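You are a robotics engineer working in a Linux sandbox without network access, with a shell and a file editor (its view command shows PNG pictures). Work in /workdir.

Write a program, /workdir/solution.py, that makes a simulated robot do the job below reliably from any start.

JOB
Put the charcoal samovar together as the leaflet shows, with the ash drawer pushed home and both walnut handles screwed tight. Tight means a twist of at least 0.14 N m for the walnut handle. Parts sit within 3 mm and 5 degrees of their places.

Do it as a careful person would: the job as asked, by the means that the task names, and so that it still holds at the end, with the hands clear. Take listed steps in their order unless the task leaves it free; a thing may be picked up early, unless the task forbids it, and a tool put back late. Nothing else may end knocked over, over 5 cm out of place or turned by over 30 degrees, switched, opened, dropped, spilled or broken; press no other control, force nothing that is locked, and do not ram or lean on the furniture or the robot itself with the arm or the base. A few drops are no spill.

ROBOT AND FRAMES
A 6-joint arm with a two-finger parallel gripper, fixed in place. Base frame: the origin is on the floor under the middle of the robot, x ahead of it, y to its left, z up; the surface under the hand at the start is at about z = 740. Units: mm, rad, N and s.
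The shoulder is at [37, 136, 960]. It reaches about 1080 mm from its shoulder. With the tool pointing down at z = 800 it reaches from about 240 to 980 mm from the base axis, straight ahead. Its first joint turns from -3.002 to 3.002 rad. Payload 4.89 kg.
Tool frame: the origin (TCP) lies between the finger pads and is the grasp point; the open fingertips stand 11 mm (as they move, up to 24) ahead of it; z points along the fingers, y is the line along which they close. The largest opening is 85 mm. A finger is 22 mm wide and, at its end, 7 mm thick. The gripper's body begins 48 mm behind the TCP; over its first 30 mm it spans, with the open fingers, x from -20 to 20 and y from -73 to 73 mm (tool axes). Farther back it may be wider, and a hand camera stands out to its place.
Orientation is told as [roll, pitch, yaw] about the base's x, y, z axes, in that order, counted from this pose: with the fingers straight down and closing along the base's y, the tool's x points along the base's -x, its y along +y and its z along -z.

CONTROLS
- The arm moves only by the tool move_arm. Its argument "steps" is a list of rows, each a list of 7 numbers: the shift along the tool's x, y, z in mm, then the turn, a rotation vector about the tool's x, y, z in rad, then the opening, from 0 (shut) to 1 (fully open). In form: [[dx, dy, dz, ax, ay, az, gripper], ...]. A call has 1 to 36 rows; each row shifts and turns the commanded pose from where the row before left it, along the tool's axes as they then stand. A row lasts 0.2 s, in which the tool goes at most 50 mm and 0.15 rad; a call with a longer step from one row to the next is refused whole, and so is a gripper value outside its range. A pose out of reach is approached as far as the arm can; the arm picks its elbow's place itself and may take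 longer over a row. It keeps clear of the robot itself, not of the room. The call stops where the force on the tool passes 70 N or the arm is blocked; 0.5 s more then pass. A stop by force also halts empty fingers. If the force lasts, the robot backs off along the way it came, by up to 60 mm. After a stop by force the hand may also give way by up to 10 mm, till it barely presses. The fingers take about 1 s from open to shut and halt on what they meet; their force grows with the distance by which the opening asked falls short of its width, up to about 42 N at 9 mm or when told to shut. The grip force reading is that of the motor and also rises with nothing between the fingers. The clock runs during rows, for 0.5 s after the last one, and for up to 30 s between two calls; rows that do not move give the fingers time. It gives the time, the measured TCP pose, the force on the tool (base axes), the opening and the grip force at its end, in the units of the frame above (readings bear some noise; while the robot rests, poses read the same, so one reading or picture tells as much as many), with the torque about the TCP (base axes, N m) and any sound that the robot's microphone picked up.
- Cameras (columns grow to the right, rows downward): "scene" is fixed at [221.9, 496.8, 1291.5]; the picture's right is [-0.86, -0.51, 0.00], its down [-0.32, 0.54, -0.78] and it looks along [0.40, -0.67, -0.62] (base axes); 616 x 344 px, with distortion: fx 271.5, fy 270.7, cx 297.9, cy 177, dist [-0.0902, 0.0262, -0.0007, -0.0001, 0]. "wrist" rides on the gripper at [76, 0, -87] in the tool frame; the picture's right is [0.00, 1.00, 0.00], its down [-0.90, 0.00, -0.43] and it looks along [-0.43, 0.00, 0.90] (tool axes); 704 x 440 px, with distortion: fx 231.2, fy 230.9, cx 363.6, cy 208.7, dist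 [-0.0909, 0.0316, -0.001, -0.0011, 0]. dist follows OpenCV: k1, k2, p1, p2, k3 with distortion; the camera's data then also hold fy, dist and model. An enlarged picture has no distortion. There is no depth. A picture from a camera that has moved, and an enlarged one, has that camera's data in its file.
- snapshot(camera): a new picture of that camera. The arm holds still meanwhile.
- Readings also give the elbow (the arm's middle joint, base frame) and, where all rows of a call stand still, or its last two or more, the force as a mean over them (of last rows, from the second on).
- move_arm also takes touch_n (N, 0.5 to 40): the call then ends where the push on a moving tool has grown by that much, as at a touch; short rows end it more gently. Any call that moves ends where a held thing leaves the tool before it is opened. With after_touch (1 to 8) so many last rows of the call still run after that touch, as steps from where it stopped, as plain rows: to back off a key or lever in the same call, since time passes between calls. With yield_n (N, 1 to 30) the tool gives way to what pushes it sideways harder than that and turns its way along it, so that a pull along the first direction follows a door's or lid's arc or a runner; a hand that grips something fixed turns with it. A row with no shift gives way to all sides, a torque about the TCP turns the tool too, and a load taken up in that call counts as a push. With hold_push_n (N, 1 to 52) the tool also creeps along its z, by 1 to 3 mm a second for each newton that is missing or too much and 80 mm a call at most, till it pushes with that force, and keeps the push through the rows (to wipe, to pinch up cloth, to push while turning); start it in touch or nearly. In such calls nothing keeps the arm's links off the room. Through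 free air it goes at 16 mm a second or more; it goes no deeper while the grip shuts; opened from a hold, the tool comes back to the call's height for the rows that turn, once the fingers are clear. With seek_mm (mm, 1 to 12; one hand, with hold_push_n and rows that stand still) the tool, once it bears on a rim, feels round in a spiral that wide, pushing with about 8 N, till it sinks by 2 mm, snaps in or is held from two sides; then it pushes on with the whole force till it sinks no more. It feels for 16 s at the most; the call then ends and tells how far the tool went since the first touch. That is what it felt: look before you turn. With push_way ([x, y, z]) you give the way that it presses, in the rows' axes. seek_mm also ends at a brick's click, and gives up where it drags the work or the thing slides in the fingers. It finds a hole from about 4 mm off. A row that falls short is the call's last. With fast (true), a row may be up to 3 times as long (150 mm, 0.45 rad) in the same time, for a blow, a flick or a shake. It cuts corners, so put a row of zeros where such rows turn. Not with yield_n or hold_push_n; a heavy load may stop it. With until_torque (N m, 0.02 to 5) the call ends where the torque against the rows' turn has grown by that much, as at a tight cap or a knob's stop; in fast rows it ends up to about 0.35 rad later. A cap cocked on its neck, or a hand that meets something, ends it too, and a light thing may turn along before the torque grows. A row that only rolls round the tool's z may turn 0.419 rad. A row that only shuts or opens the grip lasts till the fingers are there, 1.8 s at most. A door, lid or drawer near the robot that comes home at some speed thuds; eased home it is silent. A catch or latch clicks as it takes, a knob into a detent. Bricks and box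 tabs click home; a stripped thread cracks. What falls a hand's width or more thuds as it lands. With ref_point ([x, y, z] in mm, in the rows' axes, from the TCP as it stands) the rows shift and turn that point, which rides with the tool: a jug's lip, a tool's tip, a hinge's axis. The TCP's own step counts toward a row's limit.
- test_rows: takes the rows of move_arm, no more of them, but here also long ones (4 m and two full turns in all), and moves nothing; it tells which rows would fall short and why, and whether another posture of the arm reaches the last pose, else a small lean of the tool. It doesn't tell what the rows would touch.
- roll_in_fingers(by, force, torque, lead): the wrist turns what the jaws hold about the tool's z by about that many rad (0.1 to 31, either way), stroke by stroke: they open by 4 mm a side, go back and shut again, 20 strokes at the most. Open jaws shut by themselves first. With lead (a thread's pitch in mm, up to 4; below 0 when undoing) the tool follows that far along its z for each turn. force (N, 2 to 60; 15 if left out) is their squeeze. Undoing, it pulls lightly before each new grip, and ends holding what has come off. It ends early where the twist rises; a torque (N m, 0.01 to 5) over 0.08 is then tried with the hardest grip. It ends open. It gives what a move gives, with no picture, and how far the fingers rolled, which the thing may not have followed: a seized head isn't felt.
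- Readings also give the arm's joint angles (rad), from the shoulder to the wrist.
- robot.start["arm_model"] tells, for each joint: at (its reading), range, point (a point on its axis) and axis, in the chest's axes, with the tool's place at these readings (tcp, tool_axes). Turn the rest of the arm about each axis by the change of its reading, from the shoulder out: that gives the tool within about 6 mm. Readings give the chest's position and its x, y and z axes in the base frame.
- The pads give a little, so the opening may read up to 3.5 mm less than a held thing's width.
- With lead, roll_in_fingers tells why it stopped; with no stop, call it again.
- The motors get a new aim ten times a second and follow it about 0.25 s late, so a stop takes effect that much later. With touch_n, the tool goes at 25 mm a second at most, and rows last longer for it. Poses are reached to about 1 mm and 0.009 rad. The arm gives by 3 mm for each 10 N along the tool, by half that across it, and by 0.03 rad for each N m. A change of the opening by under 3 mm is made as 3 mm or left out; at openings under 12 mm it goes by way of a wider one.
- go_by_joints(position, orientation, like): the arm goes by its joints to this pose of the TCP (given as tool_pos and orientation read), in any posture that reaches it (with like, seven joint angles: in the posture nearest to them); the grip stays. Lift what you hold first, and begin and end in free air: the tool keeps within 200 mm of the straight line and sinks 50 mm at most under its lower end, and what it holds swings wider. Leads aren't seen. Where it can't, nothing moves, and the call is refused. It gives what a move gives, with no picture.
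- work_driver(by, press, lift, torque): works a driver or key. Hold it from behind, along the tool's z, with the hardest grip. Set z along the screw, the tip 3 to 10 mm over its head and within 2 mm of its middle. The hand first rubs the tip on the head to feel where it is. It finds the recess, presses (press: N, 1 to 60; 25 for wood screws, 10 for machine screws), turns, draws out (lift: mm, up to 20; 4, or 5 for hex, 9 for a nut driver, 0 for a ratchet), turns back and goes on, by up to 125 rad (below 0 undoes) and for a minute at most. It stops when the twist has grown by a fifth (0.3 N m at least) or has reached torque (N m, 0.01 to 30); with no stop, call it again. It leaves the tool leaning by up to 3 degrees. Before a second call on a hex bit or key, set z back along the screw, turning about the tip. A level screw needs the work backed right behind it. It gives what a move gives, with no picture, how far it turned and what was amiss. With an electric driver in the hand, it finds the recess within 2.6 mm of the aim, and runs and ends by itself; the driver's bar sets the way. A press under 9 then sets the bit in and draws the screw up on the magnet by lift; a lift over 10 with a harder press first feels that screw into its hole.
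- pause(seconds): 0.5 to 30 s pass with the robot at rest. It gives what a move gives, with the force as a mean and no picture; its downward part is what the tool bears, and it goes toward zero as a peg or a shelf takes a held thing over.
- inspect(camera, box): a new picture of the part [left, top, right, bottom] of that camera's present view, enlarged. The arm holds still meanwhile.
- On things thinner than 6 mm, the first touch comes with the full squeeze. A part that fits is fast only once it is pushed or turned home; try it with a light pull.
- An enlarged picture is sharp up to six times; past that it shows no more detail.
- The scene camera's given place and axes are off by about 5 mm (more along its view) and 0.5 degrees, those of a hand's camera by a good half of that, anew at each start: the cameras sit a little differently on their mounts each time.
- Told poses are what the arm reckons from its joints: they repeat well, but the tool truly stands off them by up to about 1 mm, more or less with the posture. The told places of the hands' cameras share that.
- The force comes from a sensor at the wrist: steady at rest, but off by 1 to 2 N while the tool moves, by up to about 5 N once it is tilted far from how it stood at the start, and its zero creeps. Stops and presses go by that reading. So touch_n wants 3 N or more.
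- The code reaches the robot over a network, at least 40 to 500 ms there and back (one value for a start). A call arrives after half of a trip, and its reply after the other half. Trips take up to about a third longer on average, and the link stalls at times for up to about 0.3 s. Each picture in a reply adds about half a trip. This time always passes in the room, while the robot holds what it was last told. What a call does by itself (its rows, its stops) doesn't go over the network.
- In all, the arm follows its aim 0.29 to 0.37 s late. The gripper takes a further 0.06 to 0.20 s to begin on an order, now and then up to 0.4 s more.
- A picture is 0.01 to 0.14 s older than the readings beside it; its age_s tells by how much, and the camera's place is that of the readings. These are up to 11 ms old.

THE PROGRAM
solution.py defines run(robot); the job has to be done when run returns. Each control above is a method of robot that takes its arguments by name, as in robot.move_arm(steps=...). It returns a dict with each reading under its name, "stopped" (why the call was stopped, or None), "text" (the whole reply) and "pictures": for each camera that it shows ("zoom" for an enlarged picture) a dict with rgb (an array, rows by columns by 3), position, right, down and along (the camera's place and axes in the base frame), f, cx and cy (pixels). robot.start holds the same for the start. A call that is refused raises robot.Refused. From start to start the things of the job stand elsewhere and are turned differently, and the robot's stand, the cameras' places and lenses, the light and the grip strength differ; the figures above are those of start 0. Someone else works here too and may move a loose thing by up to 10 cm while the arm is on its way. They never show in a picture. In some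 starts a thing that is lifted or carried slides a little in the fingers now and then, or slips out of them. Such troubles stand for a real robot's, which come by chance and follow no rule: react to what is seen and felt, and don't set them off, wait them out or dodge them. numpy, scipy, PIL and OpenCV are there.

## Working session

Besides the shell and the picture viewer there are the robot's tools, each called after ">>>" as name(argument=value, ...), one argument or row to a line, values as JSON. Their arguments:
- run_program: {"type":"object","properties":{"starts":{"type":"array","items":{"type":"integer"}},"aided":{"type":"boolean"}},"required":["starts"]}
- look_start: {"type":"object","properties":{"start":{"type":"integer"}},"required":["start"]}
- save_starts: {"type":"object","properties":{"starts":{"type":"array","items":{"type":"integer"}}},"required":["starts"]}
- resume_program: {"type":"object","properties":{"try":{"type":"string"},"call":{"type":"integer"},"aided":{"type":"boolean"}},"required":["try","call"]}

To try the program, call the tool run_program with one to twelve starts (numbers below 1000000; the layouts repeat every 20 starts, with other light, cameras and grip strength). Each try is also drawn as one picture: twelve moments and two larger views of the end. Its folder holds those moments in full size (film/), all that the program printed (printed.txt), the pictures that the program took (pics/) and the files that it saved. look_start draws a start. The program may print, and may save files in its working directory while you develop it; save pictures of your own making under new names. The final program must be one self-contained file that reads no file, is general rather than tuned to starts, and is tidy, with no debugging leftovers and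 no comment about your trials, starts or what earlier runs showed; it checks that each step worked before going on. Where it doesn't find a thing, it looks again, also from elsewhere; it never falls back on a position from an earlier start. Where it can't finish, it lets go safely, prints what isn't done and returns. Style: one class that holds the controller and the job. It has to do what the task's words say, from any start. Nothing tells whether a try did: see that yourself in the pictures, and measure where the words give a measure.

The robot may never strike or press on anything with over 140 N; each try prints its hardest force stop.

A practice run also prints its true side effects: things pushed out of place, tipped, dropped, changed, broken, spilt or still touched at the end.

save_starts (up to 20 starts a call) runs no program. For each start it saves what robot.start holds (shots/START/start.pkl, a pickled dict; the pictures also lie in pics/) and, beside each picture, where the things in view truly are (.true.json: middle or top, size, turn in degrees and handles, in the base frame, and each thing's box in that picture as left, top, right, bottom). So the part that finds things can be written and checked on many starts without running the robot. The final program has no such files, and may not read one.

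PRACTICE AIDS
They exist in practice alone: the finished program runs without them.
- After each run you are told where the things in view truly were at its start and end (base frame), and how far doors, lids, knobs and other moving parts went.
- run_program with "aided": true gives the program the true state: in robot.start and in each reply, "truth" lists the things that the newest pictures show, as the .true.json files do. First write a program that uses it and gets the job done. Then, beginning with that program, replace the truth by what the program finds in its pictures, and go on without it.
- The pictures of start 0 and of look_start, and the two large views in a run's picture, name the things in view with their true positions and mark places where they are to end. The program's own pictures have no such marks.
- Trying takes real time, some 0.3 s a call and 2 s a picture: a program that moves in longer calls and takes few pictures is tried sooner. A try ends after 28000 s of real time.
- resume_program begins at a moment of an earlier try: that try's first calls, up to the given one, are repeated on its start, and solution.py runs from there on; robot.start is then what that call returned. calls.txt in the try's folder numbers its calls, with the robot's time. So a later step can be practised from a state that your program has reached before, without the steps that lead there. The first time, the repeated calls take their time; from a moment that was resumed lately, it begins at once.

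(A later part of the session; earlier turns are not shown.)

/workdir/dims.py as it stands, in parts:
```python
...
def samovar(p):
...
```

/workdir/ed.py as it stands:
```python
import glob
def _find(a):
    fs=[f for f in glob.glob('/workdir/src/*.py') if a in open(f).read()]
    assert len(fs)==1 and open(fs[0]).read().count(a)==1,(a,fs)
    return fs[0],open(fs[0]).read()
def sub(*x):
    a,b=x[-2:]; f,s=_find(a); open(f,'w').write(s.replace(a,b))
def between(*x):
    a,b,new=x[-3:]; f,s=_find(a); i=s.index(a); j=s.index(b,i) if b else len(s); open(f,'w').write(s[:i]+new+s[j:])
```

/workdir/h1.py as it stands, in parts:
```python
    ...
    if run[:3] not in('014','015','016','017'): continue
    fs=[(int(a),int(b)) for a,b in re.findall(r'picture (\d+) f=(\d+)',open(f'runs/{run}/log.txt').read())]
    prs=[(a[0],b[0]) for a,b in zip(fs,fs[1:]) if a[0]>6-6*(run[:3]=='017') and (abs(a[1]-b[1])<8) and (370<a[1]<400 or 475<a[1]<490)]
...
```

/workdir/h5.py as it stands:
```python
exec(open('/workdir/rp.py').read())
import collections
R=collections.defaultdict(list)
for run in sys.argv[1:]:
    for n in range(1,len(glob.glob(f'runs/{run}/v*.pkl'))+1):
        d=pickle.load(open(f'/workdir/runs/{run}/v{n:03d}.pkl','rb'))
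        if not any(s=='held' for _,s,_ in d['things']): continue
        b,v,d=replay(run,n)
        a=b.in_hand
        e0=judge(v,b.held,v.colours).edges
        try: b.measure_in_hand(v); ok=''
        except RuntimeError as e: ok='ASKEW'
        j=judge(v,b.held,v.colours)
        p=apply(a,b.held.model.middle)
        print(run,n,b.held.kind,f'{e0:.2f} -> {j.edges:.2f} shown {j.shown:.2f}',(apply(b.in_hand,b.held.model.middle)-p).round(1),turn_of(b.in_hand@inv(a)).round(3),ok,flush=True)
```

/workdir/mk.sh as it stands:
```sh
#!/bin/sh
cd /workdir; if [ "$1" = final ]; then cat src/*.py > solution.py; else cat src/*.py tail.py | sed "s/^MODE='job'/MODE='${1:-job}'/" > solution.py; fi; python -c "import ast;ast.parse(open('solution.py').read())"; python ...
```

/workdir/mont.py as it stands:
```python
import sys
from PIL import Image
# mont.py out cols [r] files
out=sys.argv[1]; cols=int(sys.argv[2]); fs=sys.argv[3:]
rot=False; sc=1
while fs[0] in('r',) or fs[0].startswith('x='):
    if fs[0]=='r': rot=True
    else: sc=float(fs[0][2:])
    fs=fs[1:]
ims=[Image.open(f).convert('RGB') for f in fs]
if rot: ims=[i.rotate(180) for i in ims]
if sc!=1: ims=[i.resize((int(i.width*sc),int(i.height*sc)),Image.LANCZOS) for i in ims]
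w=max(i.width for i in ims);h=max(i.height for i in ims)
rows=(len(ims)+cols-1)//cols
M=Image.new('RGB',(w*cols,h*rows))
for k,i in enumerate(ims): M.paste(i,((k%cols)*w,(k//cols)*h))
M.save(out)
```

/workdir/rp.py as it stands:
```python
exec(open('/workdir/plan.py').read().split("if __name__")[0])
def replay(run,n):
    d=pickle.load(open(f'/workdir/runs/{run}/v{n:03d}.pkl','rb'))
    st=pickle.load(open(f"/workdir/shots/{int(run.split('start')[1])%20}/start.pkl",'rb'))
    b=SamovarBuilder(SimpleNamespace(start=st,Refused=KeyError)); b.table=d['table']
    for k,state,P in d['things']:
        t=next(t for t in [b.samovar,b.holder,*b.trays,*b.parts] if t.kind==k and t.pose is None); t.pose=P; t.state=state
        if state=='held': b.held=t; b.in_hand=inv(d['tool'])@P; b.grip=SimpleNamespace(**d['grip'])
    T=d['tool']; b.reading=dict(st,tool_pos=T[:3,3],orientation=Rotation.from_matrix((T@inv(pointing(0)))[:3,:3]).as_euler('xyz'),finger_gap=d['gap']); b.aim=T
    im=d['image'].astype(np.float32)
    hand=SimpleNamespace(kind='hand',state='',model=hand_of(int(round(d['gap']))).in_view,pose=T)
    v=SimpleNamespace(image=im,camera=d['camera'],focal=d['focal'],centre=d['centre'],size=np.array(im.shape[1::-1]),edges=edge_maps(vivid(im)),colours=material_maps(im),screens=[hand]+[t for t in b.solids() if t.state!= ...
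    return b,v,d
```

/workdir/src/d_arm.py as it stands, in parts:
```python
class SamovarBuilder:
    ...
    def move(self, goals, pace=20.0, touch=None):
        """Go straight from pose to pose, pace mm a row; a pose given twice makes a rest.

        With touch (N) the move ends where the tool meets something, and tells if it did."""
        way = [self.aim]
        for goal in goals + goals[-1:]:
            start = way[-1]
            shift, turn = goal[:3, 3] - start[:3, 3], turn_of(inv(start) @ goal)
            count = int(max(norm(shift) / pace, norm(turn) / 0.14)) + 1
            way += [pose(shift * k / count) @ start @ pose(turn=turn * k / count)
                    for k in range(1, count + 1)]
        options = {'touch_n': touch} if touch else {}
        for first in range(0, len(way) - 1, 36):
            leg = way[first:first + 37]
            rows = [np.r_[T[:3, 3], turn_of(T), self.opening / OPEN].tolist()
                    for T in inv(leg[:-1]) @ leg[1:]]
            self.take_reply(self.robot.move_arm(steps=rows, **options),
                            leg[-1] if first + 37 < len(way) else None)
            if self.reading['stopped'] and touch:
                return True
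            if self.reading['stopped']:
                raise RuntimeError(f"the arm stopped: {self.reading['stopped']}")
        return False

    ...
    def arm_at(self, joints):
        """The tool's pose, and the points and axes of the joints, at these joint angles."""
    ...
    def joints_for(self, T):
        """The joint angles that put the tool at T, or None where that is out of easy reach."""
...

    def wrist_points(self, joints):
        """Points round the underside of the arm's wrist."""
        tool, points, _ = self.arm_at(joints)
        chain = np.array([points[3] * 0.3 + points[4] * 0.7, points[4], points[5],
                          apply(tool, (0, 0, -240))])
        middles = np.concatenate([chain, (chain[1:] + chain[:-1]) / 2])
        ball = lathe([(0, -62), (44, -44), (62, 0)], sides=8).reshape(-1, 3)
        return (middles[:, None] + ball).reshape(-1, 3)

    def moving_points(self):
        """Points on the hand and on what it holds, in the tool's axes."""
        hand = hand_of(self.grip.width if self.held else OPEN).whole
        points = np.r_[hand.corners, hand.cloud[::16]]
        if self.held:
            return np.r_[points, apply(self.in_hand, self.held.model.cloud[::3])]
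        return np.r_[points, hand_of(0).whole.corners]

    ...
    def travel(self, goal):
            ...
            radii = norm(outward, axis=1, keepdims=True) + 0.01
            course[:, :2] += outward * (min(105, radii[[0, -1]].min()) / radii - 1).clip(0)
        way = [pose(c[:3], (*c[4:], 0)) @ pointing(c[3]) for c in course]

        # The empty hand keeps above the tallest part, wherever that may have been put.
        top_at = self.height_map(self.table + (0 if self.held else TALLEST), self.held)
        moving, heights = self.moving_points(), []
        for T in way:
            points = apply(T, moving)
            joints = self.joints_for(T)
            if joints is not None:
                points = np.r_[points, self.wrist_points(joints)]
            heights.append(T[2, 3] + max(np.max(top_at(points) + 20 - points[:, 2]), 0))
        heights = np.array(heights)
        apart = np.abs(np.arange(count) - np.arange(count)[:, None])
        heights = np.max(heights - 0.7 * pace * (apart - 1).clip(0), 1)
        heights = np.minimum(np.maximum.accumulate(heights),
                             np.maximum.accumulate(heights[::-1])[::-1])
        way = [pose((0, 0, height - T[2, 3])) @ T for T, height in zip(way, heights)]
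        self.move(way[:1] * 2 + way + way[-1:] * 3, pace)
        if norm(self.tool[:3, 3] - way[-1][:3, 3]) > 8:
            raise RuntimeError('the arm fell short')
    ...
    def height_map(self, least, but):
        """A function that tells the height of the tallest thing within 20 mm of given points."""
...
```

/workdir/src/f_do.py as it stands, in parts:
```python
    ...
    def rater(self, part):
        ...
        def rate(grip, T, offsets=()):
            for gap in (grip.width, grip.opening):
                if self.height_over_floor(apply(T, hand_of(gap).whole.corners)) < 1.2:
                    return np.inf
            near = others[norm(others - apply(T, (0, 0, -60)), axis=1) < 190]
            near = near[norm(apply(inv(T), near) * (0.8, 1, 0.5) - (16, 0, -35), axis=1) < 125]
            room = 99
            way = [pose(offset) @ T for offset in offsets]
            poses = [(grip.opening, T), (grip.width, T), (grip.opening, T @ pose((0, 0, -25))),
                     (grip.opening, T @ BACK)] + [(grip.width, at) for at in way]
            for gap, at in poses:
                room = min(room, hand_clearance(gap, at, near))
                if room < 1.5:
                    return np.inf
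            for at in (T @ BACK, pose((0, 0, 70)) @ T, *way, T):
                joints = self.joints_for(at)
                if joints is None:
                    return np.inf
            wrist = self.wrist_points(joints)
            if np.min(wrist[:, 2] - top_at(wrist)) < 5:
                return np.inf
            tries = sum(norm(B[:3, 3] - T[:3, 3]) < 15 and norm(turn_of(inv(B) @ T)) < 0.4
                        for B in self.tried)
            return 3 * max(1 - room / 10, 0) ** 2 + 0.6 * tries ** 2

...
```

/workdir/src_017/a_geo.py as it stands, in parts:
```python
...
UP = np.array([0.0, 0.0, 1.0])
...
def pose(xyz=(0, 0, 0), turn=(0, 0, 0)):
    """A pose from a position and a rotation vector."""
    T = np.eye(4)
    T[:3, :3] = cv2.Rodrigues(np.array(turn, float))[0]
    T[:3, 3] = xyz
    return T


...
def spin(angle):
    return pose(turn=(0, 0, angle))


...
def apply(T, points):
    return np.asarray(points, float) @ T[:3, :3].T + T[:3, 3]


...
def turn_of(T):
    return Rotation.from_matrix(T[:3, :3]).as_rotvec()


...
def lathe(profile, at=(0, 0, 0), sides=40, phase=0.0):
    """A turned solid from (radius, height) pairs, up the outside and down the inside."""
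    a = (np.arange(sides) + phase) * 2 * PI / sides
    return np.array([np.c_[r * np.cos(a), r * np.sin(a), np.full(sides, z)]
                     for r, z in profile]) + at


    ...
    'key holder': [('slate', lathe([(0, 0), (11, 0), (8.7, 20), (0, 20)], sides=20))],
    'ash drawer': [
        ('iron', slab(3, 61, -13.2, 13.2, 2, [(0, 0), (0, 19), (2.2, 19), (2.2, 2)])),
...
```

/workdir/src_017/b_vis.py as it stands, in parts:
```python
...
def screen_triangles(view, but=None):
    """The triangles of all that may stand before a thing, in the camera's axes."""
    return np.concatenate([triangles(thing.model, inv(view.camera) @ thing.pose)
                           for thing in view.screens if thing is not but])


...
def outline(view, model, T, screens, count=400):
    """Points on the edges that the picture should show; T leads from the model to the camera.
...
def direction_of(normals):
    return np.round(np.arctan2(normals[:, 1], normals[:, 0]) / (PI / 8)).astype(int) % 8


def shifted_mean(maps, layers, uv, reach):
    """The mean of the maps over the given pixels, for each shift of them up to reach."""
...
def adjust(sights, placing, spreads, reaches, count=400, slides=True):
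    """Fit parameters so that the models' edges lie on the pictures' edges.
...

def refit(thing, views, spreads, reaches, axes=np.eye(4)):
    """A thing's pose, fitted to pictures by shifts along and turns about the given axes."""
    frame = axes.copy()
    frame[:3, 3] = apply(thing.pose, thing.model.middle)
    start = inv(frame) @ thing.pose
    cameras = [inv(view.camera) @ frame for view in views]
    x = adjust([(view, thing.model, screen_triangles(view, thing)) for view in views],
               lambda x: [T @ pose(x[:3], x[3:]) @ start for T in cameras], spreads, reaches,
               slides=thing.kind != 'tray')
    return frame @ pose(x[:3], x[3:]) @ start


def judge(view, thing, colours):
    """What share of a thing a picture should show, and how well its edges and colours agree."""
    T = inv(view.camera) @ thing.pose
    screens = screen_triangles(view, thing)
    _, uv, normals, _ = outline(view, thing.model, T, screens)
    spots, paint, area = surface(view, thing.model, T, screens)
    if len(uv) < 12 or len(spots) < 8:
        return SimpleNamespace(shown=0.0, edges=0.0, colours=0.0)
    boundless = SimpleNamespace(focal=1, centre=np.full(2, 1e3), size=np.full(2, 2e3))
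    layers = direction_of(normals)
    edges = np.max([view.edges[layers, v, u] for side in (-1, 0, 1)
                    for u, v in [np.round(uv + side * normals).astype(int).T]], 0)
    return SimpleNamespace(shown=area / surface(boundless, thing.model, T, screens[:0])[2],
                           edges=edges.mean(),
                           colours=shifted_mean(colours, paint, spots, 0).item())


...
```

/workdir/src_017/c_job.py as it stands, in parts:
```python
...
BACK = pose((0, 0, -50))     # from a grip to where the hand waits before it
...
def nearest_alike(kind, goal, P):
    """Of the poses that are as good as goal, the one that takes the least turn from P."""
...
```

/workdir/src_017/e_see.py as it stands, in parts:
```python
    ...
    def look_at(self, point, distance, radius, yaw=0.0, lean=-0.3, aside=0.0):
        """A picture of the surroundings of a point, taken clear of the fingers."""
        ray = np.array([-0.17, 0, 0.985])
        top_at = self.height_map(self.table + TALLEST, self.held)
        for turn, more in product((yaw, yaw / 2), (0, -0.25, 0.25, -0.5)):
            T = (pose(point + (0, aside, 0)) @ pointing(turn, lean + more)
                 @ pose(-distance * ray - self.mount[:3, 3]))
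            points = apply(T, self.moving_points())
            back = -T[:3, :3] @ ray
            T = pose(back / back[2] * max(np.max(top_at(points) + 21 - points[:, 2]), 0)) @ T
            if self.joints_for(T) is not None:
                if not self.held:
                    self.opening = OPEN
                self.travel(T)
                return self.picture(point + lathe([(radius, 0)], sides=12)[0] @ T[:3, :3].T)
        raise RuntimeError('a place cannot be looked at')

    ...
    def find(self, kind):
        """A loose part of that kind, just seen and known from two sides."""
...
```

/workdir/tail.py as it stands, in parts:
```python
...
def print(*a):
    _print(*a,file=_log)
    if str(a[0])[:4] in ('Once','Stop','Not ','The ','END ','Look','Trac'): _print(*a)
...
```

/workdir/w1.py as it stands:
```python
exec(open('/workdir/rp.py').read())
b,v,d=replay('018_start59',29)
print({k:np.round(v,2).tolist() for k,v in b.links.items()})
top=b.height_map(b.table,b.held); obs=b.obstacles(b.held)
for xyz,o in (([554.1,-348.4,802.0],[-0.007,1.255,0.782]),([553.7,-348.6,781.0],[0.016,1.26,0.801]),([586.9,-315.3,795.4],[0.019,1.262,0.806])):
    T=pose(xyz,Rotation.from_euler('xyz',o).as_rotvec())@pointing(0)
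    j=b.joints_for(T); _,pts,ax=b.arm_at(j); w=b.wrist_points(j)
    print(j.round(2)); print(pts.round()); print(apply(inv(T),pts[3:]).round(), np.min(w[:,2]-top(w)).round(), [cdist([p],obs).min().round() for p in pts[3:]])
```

View /workdir/runs/018_start59/film.png

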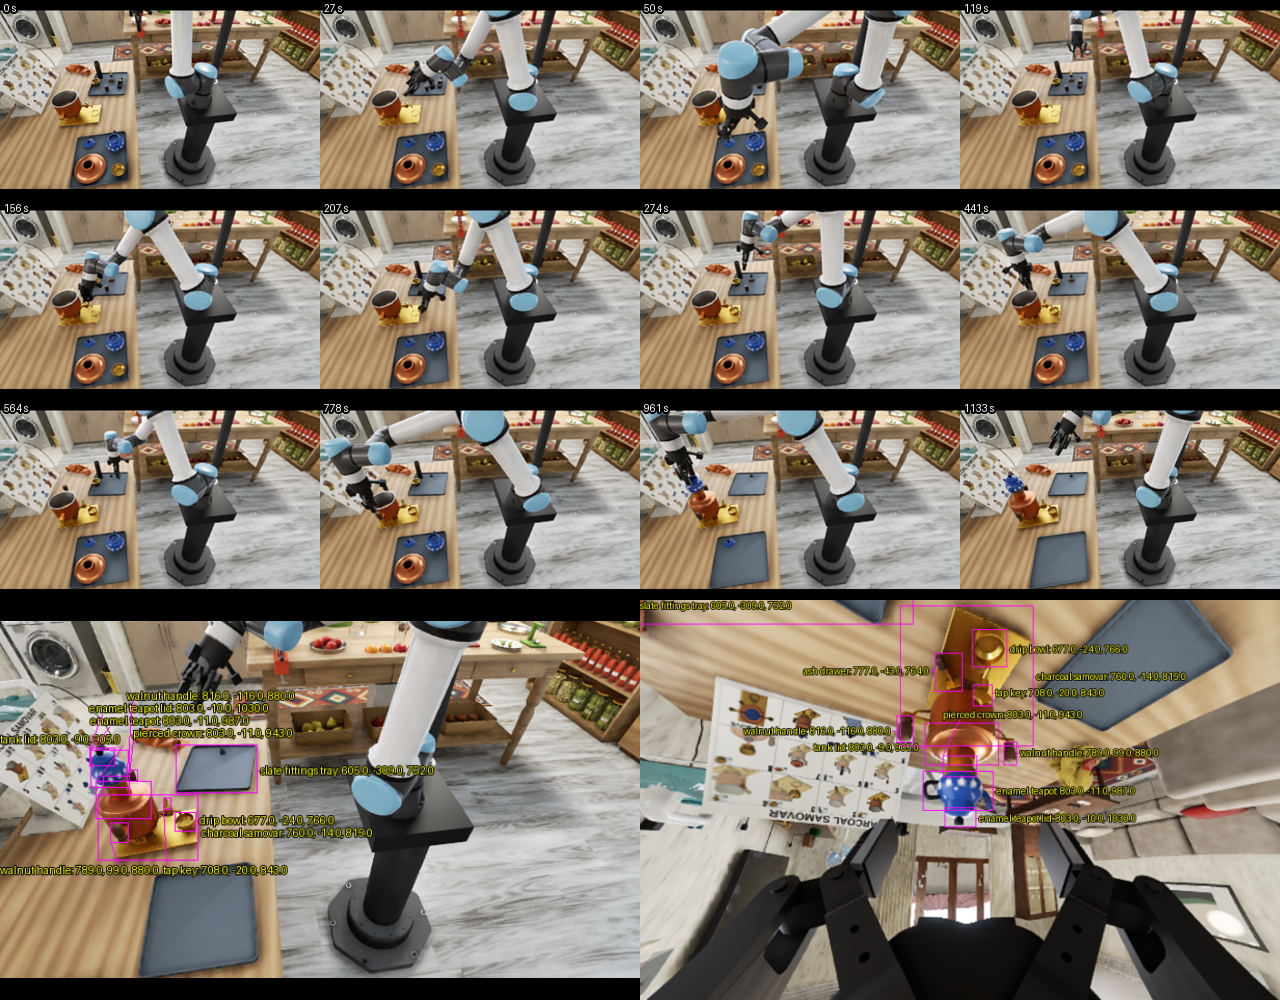

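```bash
cd /workdir && sed -i 's/np.round(v,2)/np.round(v*1.0,2)/' w1.py && python w1.py
```

```text
{'at': [-0.07, -0.01, 0.0, 1.74, 1.73, 1.57, -0.07], 'range': [[-2.97, 2.97], [-1.66, 1.95], [0.0, 0.0], [0.03, 2.86], [-1.15, 4.76], [-2.97, 2.97], [-3.05, 3.05]], 'point': [[60.0, 0.0, 0.0], [70.2, 137.6, 0.0], [70.2, 137.6, 0.0], [56.3, 7.3, 425.0], [442.5, -21.4, 363.8], [451.9, 105.3, 363.8], [551.6, 97.8, 263.8]], 'axis': [[0.0, 0.0, 1.0], [0.07, 1.0, 0.0], [0.0, 0.0, 0.0], [0.07, 1.0, 0.0], [-0.07, -1.0, 0.0], [-1.0, 0.07, 0.0], [-0.0, -0.0, -1.0]], 'slides': [0.0, 0.0, 0.0, 0.0, 0.0, 0.0, 0.0], 'tcp': [551.5, 97.8, 121.7], 'tool_axes': [[-1.0, 0.0, 0.0], [0.0, 1.0, -0.0], [-0.0, -0.0, -1.0]]}
[-0.47  0.88  0.    1.51  1.64  2.7  -0.77]
[[  60.   -0.  960.]
 [ 123.  123.  960.]
 [ 123.  123.  960.]
 [ 355. -143. 1231.]
 [ 593. -265.  945.]
 [ 651. -152.  945.]
 [ 649. -253.  846.]]
[[ 407.  286. -139.]
 [ 109.   31. -127.]
 [  72.   70. -242.]
 [  -0.   -0. -142.]] 61.0 [np.float64(500.0), np.float64(150.0), np.float64(138.0), np.float64(81.0)]
[-0.47  0.92  0.    1.5   1.65  2.7  -0.76]
[[  60.   -0.  960.]
 [ 123.  123.  960.]
 [ 123.  123.  960.]
 [ 364. -148. 1218.]
 [ 595. -266.  924.]
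 [ 653. -153.  924.]
 [ 650. -253.  824.]]
[[ 412.  278. -141.]
 [ 109.   30. -127.]
 [  72.   69. -242.]
 [  -0.   -0. -142.]] 39.0 [np.float64(485.0), np.float64(140.0), np.float64(131.0), np.float64(63.0)]
[-0.41  0.93  0.    1.39  1.47  2.66 -0.66]
[[  60.   -0.  960.]
 [ 115.  127.  960.]
 [ 115.  127.  960.]
 [ 377. -129. 1213.]
 [ 639. -243.  944.]
 [ 690. -126.  944.]
 [ 683. -220.  839.]]
[[ 401.  283. -111.]
 [ 115.   15. -130.]
 [  79.   61. -242.]
 [  -0.   -0. -142.]] -76.0 [np.float64(477.0), np.float64(151.0), np.float64(98.0), np.float64(86.0)]
```

```bash
cd /workdir && python mont.py m.png 2 runs/018_start44/o05[2-4].jpg runs/018_start44/o059.jpg
```

```text
(no output)
```

View /workdir/m.png

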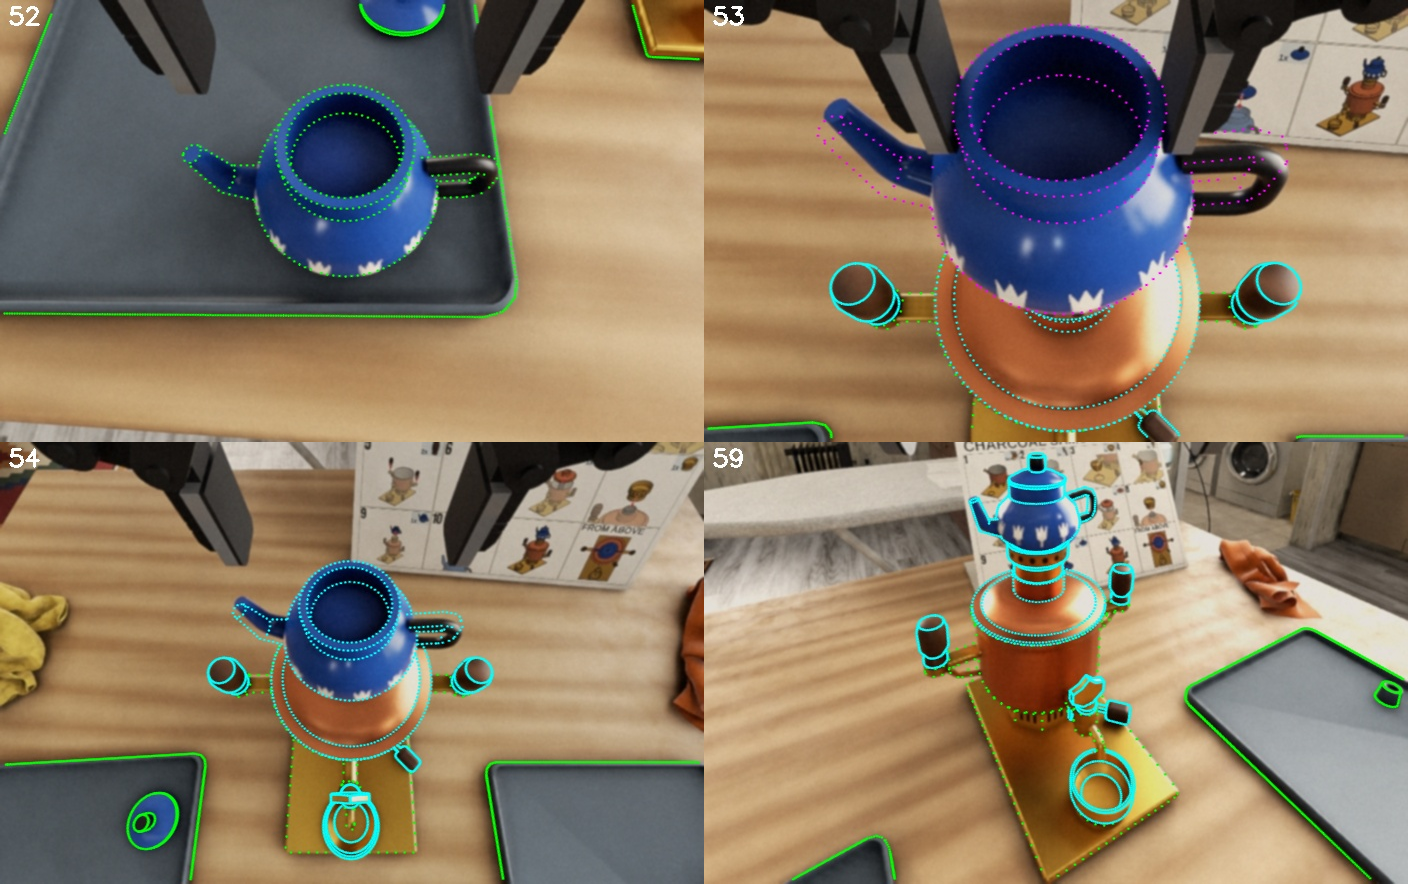

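```bash
cd /workdir && python - <<'E'
from ed import *
between('def refit(thing, views','def judge(','''def refit(thing, views, spreads, reaches, axes=np.eye(4)):
    """A thing's pose, fitted to pictures by shifts along and turns about the given axes."""
    sights = [(view, thing.model, screen_triangles(view, thing)) for view in views]

    def fitted(P, reaches):
        frame = axes.copy()
        frame[:3, 3] = apply(P, thing.model.middle)
        start = inv(frame) @ P
        cameras = [inv(view.camera) @ frame for view in views]
        x = adjust(sights, lambda x: [T @ pose(x[:3], x[3:]) @ start for T in cameras], spreads,
                   reaches, slides=thing.kind != 'tray')
        return frame @ pose(x[:3], x[3:]) @ start

    def match(P):
        lines = [outline(view, model, inv(view.camera) @ P, screens)
                 for view, model, screens in sights]
        return np.mean([shifted_mean(view.edges, direction_of(normals), uv, 0)
                        for view, (_, uv, normals, _) in zip(views, lines)])

    P = fitted(thing.pose, reaches)
    if thing.kind in ('teapot', 'tap key'):
        # Only a few edges tell how these are turned about their own axis.
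        turn = max(np.arange(-12, 13) * 0.025, key=lambda a: match(P @ spin(a)) - 0.08 * abs(a))
        P = fitted(P @ spin(turn), reaches[-2:]) if turn else P
    return P


''')
between('''    def wrist_points(self, joints):''','''    def moving_points''','''    def arm_room(self, T, top_at):
        """How far the arm's wrist stays above all things, with the tool at T."""
        joints = self.joints_for(T)
        if joints is None:
            return np.inf
        points = self.arm_at(joints)[1]
        chain = np.array([points[3] * 0.3 + points[4] * 0.7, points[4], points[5],
                          apply(T, (0, 0, -240))])
        middles = np.concatenate([chain, (chain[1:] + chain[:-1]) / 2])
        ball = lathe([(0, -64), (45, -45), (64, 0)], sides=8).reshape(-1, 3)
        underside = (middles[:, None] + ball).reshape(-1, 3)
        return np.min(underside[:, 2] - top_at(underside))

''')
sub('''            points = apply(T, moving)
            joints = self.joints_for(T)
            if joints is not None:
                points = np.r_[points, self.wrist_points(joints)]
            heights.append(T[2, 3] + max(np.max(top_at(points) + 20 - points[:, 2]), 0))
''','''            points = apply(T, moving)
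            room = min(np.min(points[:, 2] - top_at(points)), self.arm_room(T, top_at))
            heights.append(T[2, 3] + max(20 - room, 0))
''')
sub('''        way = [self.aim]
        for goal in goals + goals[-1:]:''','''        top_at = self.height_map(self.table, self.held)
        if self.arm_room(goals[-1], top_at) < min(self.arm_room(self.aim, top_at) - 2, -5):
            raise RuntimeError('there is no room for the arm')
        way = [self.aim]
        for goal in goals + goals[-1:]:''')
between('''            for at in (T @ BACK, pose((0, 0, 70)) @ T, *way, T):''','''            tries = sum(''','''            stops = (T @ BACK, T, *way)
            if any(self.joints_for(at) is None for at in (*stops, pose(70 * UP) @ T)):
                return np.inf
            arm_room = min(self.arm_room(at, top_at) for at in stops)
            if arm_room < 5:
                return np.inf
''')
sub("return 3 * max(1 - room / 10, 0) ** 2 + 0.6 * tries ** 2","return (3 * max(1 - room / 10, 0) ** 2 + max(1 - arm_room / 50, 0) ** 2\n                    + 0.6 * tries ** 2)")
sub('''            T = pose(back / back[2] * max(np.max(top_at(points) + 21 - points[:, 2]), 0)) @ T
            if self.joints_for(T) is not None:''','''            T = pose(back / back[2] * max(np.max(top_at(points) + 21 - points[:, 2]), 0)) @ T
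            if self.joints_for(T) is not None and self.arm_room(T, top_at) > 5:''')
E
./mk.sh; awk 'length>100' src/*.py; sed -i 's/^        print(run,n,b.held.kind/        if b.held.kind in("teapot","tap key"): print(run,n,b.held.kind/; s/if not any(s==.held. for _,s,_ in d\[.things.\])/if not any(s=="held" and k in("teapot","tap key") for k,s,_ in d["things"])/' h5.py; python h5.py $(cd runs; ls -d 01[5678]_*) | sort -k3,4 -s
```

```text
015_start0 22 tap key 0.69 -> 0.84 shown 0.99 [-0.6  0.5  0.4] [0.026 0.004 0.023] 
015_start3 25 tap key 0.73 -> 0.78 shown 1.00 [-0.5  0.4  0.8] [0.019 0.031 0.023] 
015_start8 21 tap key 0.75 -> 0.80 shown 1.00 [-0.6  0.3  0.7] [0.021 0.016 0.018] 
016_start1 27 tap key 0.67 -> 0.80 shown 1.00 [-1.  -0.2  0.6] [-0.003  0.021  0.008] 
017_start10 6 tap key 0.75 -> 0.78 shown 1.00 [-0.5  0.1  1.7] [ 0.032 -0.002  0.036] 
017_start10 7 tap key 0.77 -> 0.79 shown 1.00 [-0.1  0.   0.7] [-0.019  0.001 -0.016] 
018_start42 21 tap key 0.31 -> 0.81 shown 1.00 [ 0.8 -0.8  3. ] [ 0.002 -0.018 -0.003] 
018_start44 24 tap key 0.77 -> 0.78 shown 1.00 [-0.6  0.   0.8] [-0.003  0.018  0.012] 
018_start45 22 tap key 0.76 -> 0.78 shown 1.00 [-0.6 -0.3  1. ] [0.003 0.037 0.008] 
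018_start45 23 tap key 0.78 -> 0.77 shown 1.00 [-0.1  0.1  0.5] [-0.     0.022  0.004] 
018_start47 22 tap key 0.72 -> 0.77 shown 1.00 [-0.3  0.4  0.6] [0.014 0.002 0.002] 
018_start49 22 tap key 0.63 -> 0.77 shown 0.99 [-0.9  0.6  0.5] [0.002 0.015 0.007] 
018_start49 23 tap key 0.76 -> 0.77 shown 0.99 [-0.1 -0.1  0.7] [-0.001  0.007 -0.009] 
018_start51 22 tap key 0.74 -> 0.77 shown 1.00 [-0.9  0.1  1.1] [0.032 0.028 0.04 ] 
018_start53 30 tap key 0.70 -> 0.75 shown 1.00 [-1.4 -0.   1.7] [0.013 0.05  0.05 ] 
018_start53 31 tap key 0.72 -> 0.76 shown 1.00 [-0.1 -0.3  0.9] [0.011 0.003 0.051] 
018_start59 21 tap key 0.70 -> 0.79 shown 1.00 [-0.9 -0.4  0.8] [0.004 0.024 0.002] 
018_start44 53 teapot 0.44 -> 0.78 shown 0.98 [ 0.1 -0.1  2.4] [-0.002  0.008  0.089] 
015_start0 53 teapot 0.61 -> 0.80 shown 0.96 [-0.   1.   0.3] [ 0.009 -0.002  0.002] 
018_start49 54 teapot 0.64 -> 0.78 shown 0.96 [-0.4  0.8  0.3] [ 0.003 -0.001 -0.   ] 
018_start51 52 teapot 0.71 -> 0.78 shown 0.97 [-0.5  0.3  0.1] [0.002 0.001 0.001] 
018_start42 49 teapot 0.73 -> 0.80 shown 0.97 [ 0.1 -0.8 -0. ] [-0.001  0.002 -0.   ] 
018_start53 68 teapot 0.73 -> 0.77 shown 0.96 [-0.2 -0.2  0. ] [ 0.006  0.003 -0.001] 
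016_start10 118 teapot 0.74 -> 0.76 shown 0.91 [ 0.1  0.4 -0.1] [-0.008  0.006 -0.001] 
018_start45 55 teapot 0.74 -> 0.78 shown 0.96 [-0.1  0.  -0.6] [-0.002 -0.001  0.004] 
018_start47 58 teapot 0.74 -> 0.79 shown 0.97 [-0.3  0.5  0.7] [ 0.003 -0.001 -0.002] 
016_start10 119 teapot 0.75 -> 0.76 shown 0.90 [ 0.1 -0.4 -0.3] [-0.    -0.001 -0.001] 
016_start15 80 teapot 0.75 -> 0.78 shown 0.96 [ 0.2 -0.4  0.3] [-0.     0.002 -0.001] 
015_start3 54 teapot 0.76 -> 0.77 shown 0.97 [-0.3 -0.1  0.6] [ 0.002  0.003 -0.002] 
018_start59 65 teapot 0.76 -> 0.76 shown 0.94 [ 0.2  0.1 -0.4] [0.001 0.003 0.002] 
018_start59 66 teapot 0.76 -> 0.77 shown 0.94 [-0.  -0.2 -0.2] [-0.002 -0.    -0.001] 
015_start8 50 teapot 0.77 -> 0.79 shown 0.97 [-0.3  0.4  0.8] [-0.002  0.001 -0.001] 
018_start59 53 teapot 0.77 -> 0.77 shown 0.96 [-0.2 -0.2  0.1] [0.001 0.    0.   ] 
018_start59 60 teapot 0.77 -> 0.77 shown 0.96 [ 0.1  0.2 -0.1] [0.001 0.    0.001] 
018_start59 54 teapot 0.78 -> 0.77 shown 0.96 [-0.   0.   0.3] [0.001 0.001 0.001] 
018_start45 56 teapot 0.79 -> 0.79 shown 0.97 [ 0.1  0.  -0. ] [-0.002  0.001 -0.   ] 
018_start59 59 teapot 0.79 -> 0.78 shown 0.96 [ 0.1 -0.1  0. ] [-0.003 -0.002 -0.001] 
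016_start6 89 teapot 0.80 -> 0.79 shown 0.97 [-0.1 -0.1  0.9] [0.004 0.001 0.003] 
```

```bash
cd /workdir && python - <<'E'
from ed import *
sub("""    if thing.kind in ('teapot', 'tap key'):
        # Only a few edges tell how these are turned about their own axis.""","""    if thing.kind == 'teapot':
        # Only the spout and the handle tell how it is turned about its own axis.""")
E
./mk.sh; cat > h7.py <<'E'
exec(open('/workdir/rp.py').read())
import re
for run in sys.argv[1:]:
  log=open(f'runs/{run}/log.txt').read()
  for kind in ('tap key','teapot off','ash drawer'):
    i=log.find('SEATED True '+kind)
    if i<0: continue
    n=int(re.findall(r'picture (\d+) f',log[:i])[-1]); b,v,d=replay(run,n)
    p=next(p for p in b.parts if p.kind==kind.replace(' off','')); step=next(s for s in b.steps if s.kind==p.kind); S=nearest_alike(p.kind,b.samovar.pose@step.seat,p.pose); out=[]
    for a in (-0.25,-0.15,-0.08,0,0.08,0.15,0.25) if kind!='ash drawer' else (-8,-5,-3,0,3,5,8):
        p.pose=P0=S@(spin(a) if kind!='ash drawer' else pose((a,0,0)))
        p.pose=refit(p,[v],(2,2,1,0.02,0.02,0.05),(4,2,1.2,1,1))
        out.append(f"{turn_of(inv(P0)@p.pose)[2] if kind!='ash drawer' else (inv(P0)@p.pose)[0,3]:6.3f}/{judge(v,p,v.colours).edges:.2f}")
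    print(kind,run,*out)
E
python h7.py $(cd runs; ls -d 01[78]_*) | sort
```

```text
ash drawer 018_start42  3.927/0.80  1.895/0.81  0.508/0.82 -1.240/0.82 -2.753/0.83 -2.682/0.81 -4.430/0.78
ash drawer 018_start44  1.667/0.63  0.160/0.65  1.095/0.71 -1.090/0.74 -3.327/0.77 -2.979/0.72 -2.391/0.57
ash drawer 018_start45  4.740/0.79  3.526/0.78  2.129/0.79  0.272/0.81 -2.492/0.79 -2.661/0.75 -3.363/0.73
ash drawer 018_start47  4.027/0.73  2.386/0.74  1.278/0.76 -0.444/0.74 -3.122/0.79 -2.924/0.68 -4.004/0.70
ash drawer 018_start49  3.645/0.68  2.285/0.70  1.116/0.70 -0.653/0.69 -2.116/0.69 -3.056/0.67 -2.616/0.58
ash drawer 018_start51  3.950/0.73  2.673/0.72  1.708/0.71 -1.362/0.73 -2.253/0.71 -3.028/0.68 -3.734/0.71
ash drawer 018_start53  1.852/0.66  2.422/0.72  1.184/0.74 -2.160/0.75 -3.504/0.75 -3.514/0.73 -2.903/0.63
ash drawer 018_start59  4.040/0.72  2.515/0.73  1.557/0.75 -0.706/0.76 -2.735/0.75 -2.751/0.75 -3.635/0.69
tap key 017_start10  0.019/0.74 -0.037/0.74 -0.046/0.75  0.059/0.76  0.042/0.77  0.001/0.77 -0.055/0.76
tap key 018_start42 -0.004/0.45  0.118/0.67  0.059/0.67 -0.016/0.67 -0.090/0.68 -0.153/0.67 -0.032/0.43
tap key 018_start44  0.008/0.43  0.081/0.57  0.080/0.60  0.009/0.60 -0.064/0.60 -0.128/0.60 -0.017/0.42
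tap key 018_start45 -0.000/0.46  0.105/0.66  0.048/0.67 -0.020/0.67 -0.083/0.66 -0.143/0.66 -0.026/0.49
tap key 018_start47  0.005/0.44  0.118/0.61  0.059/0.61 -0.009/0.61 -0.078/0.61 -0.136/0.61 -0.021/0.45
tap key 018_start49  0.009/0.41  0.118/0.60  0.060/0.61 -0.006/0.61 -0.074/0.62 -0.136/0.62 -0.021/0.43
tap key 018_start51  0.003/0.47  0.123/0.64  0.061/0.64 -0.011/0.64 -0.084/0.64 -0.131/0.64 -0.009/0.45
tap key 018_start53  0.001/0.44  0.111/0.61  0.060/0.61 -0.006/0.62 -0.072/0.62 -0.131/0.62 -0.038/0.45
tap key 018_start59  0.001/0.44  0.128/0.65  0.064/0.65 -0.010/0.65 -0.082/0.65 -0.143/0.65 -0.019/0.44
teapot off 018_start42  0.250/0.81  0.148/0.81  0.077/0.81 -0.000/0.81 -0.080/0.81 -0.153/0.81 -0.249/0.81
teapot off 018_start44  0.158/0.79  0.056/0.79 -0.011/0.79 -0.089/0.79 -0.171/0.79 -0.242/0.79 -0.165/0.69
teapot off 018_start45  0.250/0.80  0.151/0.80  0.079/0.81  0.000/0.81 -0.079/0.80 -0.149/0.80 -0.250/0.80
teapot off 018_start47  0.252/0.78  0.156/0.78  0.079/0.77  0.001/0.77 -0.079/0.78 -0.145/0.78 -0.248/0.78
teapot off 018_start49  0.251/0.79  0.151/0.79  0.082/0.79 -0.000/0.79 -0.078/0.79 -0.148/0.79 -0.251/0.79
teapot off 018_start51  0.253/0.79  0.153/0.79  0.090/0.79  0.016/0.79 -0.064/0.79 -0.142/0.79 -0.245/0.79
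teapot off 018_start53  0.253/0.80  0.150/0.79  0.084/0.80  0.001/0.79 -0.080/0.78 -0.147/0.79 -0.247/0.79
teapot off 018_start59  0.251/0.77  0.152/0.77  0.082/0.77  0.001/0.78 -0.080/0.77 -0.147/0.77 -0.250/0.77
```

```bash
cd /workdir && python - <<'E'
from ed import *
between("    if thing.kind == 'teapot':\n        # Only the spout","    return P\n\n\ndef judge","""    if thing.kind in ('teapot', 'tap key'):
        # Only a few edges tell how these are turned about their own axis.
        turned = max((P @ spin(angle) for angle in np.arange(-12, 13) * 0.025), key=match)
        if match(turned) > match(P) + 0.05:
            P = fitted(turned, reaches[-2:])
""")
E
./mk.sh; python h7.py $(cd runs; ls -d 01[78]_*) | sort | grep -v drawer;  python h5.py $(cd runs; ls -d 01[78]_*) | sort -k3,4 -s | grep -E "key|44"
cat > h8.py <<'E'
exec(open('/workdir/rp.py').read())
import re
for run in sys.argv[1:]:
  log=open(f'runs/{run}/log.txt').read()
  for kind in ('ash drawer',):
    i=log.find('SEATED True '+kind)
    if i<0: continue
    n=int(re.findall(r'picture (\d+) f',log[:i])[-1]); b,v,d=replay(run,n)
    p=next(p for p in b.parts if p.kind==kind.replace(' off','')); step=next(s for s in b.steps if s.kind==p.kind); S=nearest_alike(p.kind,b.samovar.pose@step.seat,p.pose); out=[]
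    for sp in ((4,4,0.4,.02,.02,.05),(5,5,0.2,.01,.01,.05)):
      for a in (-8,-4,0,4,8):
        p.pose=P0=S@pose((a,0,0))
        p.pose=refit(p,[v],sp,(6,4,2,1.2,1))
        out.append(f"{(inv(S)@p.pose)[0,3]:5.1f}/{judge(v,p,v.colours).edges:.2f}")
      out.append('|')
    print(run,*out)
E
python h8.py $(cd runs; ls -d 01[58]_*)
```

```text
tap key 017_start10  0.019/0.74 -0.037/0.74 -0.046/0.75  0.059/0.76  0.042/0.77  0.001/0.77 -0.055/0.76
tap key 018_start42 -0.004/0.45  0.118/0.67  0.059/0.67 -0.016/0.67 -0.090/0.68 -0.153/0.67 -0.032/0.43
tap key 018_start44  0.008/0.43  0.081/0.57  0.080/0.60  0.009/0.60 -0.064/0.60 -0.128/0.60 -0.017/0.42
tap key 018_start45 -0.000/0.46  0.105/0.66  0.048/0.67 -0.020/0.67 -0.083/0.66 -0.143/0.66 -0.026/0.49
tap key 018_start47  0.005/0.44  0.118/0.61  0.059/0.61 -0.009/0.61 -0.078/0.61 -0.136/0.61 -0.021/0.45
tap key 018_start49  0.009/0.41  0.118/0.60  0.060/0.61 -0.006/0.61 -0.074/0.62 -0.136/0.62 -0.021/0.43
tap key 018_start51  0.003/0.47  0.123/0.64  0.061/0.64 -0.011/0.64 -0.084/0.64 -0.131/0.64 -0.009/0.45
tap key 018_start53  0.001/0.44  0.111/0.61  0.060/0.61 -0.006/0.62 -0.072/0.62 -0.131/0.62 -0.038/0.45
tap key 018_start59  0.001/0.44  0.128/0.65  0.064/0.65 -0.010/0.65 -0.082/0.65 -0.143/0.65 -0.019/0.44
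teapot off 018_start42  0.250/0.81  0.148/0.81  0.077/0.81 -0.000/0.81 -0.080/0.81 -0.153/0.81 -0.249/0.81
teapot off 018_start44  0.158/0.79  0.056/0.79 -0.011/0.79 -0.089/0.79 -0.171/0.79 -0.242/0.79 -0.165/0.69
teapot off 018_start45  0.250/0.80  0.151/0.80  0.079/0.81  0.000/0.81 -0.079/0.80 -0.149/0.80 -0.250/0.80
teapot off 018_start47  0.252/0.78  0.156/0.78  0.079/0.77  0.001/0.77 -0.079/0.78 -0.145/0.78 -0.248/0.78
teapot off 018_start49  0.251/0.79  0.151/0.79  0.082/0.79 -0.000/0.79 -0.078/0.79 -0.148/0.79 -0.251/0.79
teapot off 018_start51  0.253/0.79  0.153/0.79  0.090/0.79  0.006/0.79 -0.064/0.79 -0.142/0.79 -0.245/0.79
teapot off 018_start53  0.253/0.80  0.150/0.79  0.084/0.80  0.001/0.79 -0.080/0.78 -0.147/0.79 -0.247/0.79
teapot off 018_start59  0.251/0.77  0.152/0.77  0.082/0.77  0.001/0.78 -0.080/0.77 -0.147/0.77 -0.250/0.77
017_start10 6 tap key 0.75 -> 0.80 shown 1.00 [-0.3  0.1  1.4] [-0.001  0.     0.001] 
017_start10 7 tap key 0.77 -> 0.79 shown 1.00 [-0.   0.   0.6] [-0.002 -0.     0.001] 
018_start42 21 tap key 0.31 -> 0.81 shown 1.00 [ 0.8 -0.8  3. ] [ 0.002 -0.018 -0.003] 
018_start44 24 tap key 0.77 -> 0.78 shown 1.00 [-0.6  0.   0.8] [-0.003  0.018  0.012] 
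018_start45 22 tap key 0.76 -> 0.78 shown 1.00 [-0.6 -0.3  1. ] [0.003 0.037 0.008] 
018_start45 23 tap key 0.78 -> 0.77 shown 1.00 [-0.1  0.1  0.5] [-0.     0.022  0.004] 
018_start47 22 tap key 0.72 -> 0.77 shown 1.00 [-0.3  0.4  0.6] [0.014 0.002 0.002] 
018_start49 22 tap key 0.63 -> 0.77 shown 0.99 [-0.9  0.6  0.5] [0.002 0.015 0.007] 
018_start49 23 tap key 0.76 -> 0.77 shown 0.99 [-0.  -0.   0.5] [0.003 0.004 0.007] 
018_start51 22 tap key 0.74 -> 0.77 shown 1.00 [-0.8  0.1  0.9] [ 0.019  0.031 -0.002] 
018_start53 30 tap key 0.70 -> 0.76 shown 1.00 [-1.1 -0.   1.1] [0.003 0.041 0.005] 
018_start53 31 tap key 0.72 -> 0.76 shown 1.00 [ 0.1 -0.3  0.5] [-0.    -0.001  0.005] 
018_start59 21 tap key 0.70 -> 0.79 shown 1.00 [-0.9 -0.4  0.8] [0.004 0.024 0.002] 
018_start44 53 teapot 0.44 -> 0.78 shown 0.98 [ 0.1 -0.1  2.4] [-0.002  0.008  0.089] 
015_start0  -0.8/0.80  -0.7/0.81  -1.7/0.78  -0.3/0.79   0.1/0.75 |  -0.9/0.80  -0.9/0.80  -0.7/0.79  -0.9/0.80  -1.9/0.76 |
015_start1  -0.9/0.72  -0.9/0.72  -1.1/0.76  -0.8/0.72   1.8/0.74 |  -1.1/0.71  -1.2/0.74  -1.1/0.74  -1.1/0.74   1.7/0.70 |
015_start3  -0.9/0.75  -0.8/0.76  -0.5/0.76  -0.3/0.76  -0.1/0.76 |  -1.4/0.77  -1.2/0.76  -1.1/0.76  -1.0/0.76  -3.4/0.74 |
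015_start8  -0.7/0.78  -0.7/0.77   0.2/0.78  -1.6/0.77   0.5/0.79 |  -1.1/0.79  -1.8/0.76  -1.7/0.77  -1.6/0.78  -0.6/0.78 |
018_start42  -1.4/0.82  -2.0/0.82  -1.9/0.82  -1.7/0.82  -0.4/0.81 |  -1.8/0.83  -2.0/0.81  -1.9/0.81  -1.9/0.81  -1.8/0.81 |
018_start44  -5.0/0.66  -1.6/0.71  -4.1/0.73  -3.8/0.75  -0.8/0.70 |  -1.9/0.72  -1.9/0.72  -1.8/0.72  -1.7/0.71  -2.5/0.73 |
018_start45  -0.3/0.78  -0.1/0.78   0.1/0.81   0.3/0.80   0.5/0.80 |  -1.0/0.80  -0.3/0.79  -0.2/0.80  -0.1/0.79  -0.1/0.79 |
018_start47  -1.4/0.76  -1.1/0.75  -0.9/0.75  -0.8/0.75  -0.4/0.74 |  -1.5/0.76  -1.3/0.76  -1.2/0.76  -1.2/0.76  -1.0/0.76 |
018_start49  -1.7/0.70  -1.5/0.70  -1.2/0.70  -0.9/0.68  -0.6/0.67 |  -1.6/0.71  -1.6/0.71  -1.5/0.71  -1.4/0.71  -1.4/0.71 |
018_start51   0.2/0.71  -0.9/0.72  -2.8/0.75  -2.6/0.73  -0.4/0.72 |  -1.3/0.71  -1.1/0.71  -1.2/0.72  -1.2/0.70  -1.0/0.72 |
018_start53  -1.5/0.74  -1.3/0.74  -3.7/0.75  -0.9/0.75  -0.8/0.74 |  -1.5/0.73  -1.4/0.73  -1.4/0.74  -1.3/0.74  -1.2/0.74 |
018_start59  -1.0/0.76  -0.8/0.76  -1.9/0.74  -1.0/0.75  -0.1/0.77 |  -1.1/0.76  -1.2/0.77  -1.2/0.76  -1.2/0.76  -1.1/0.76 |
```

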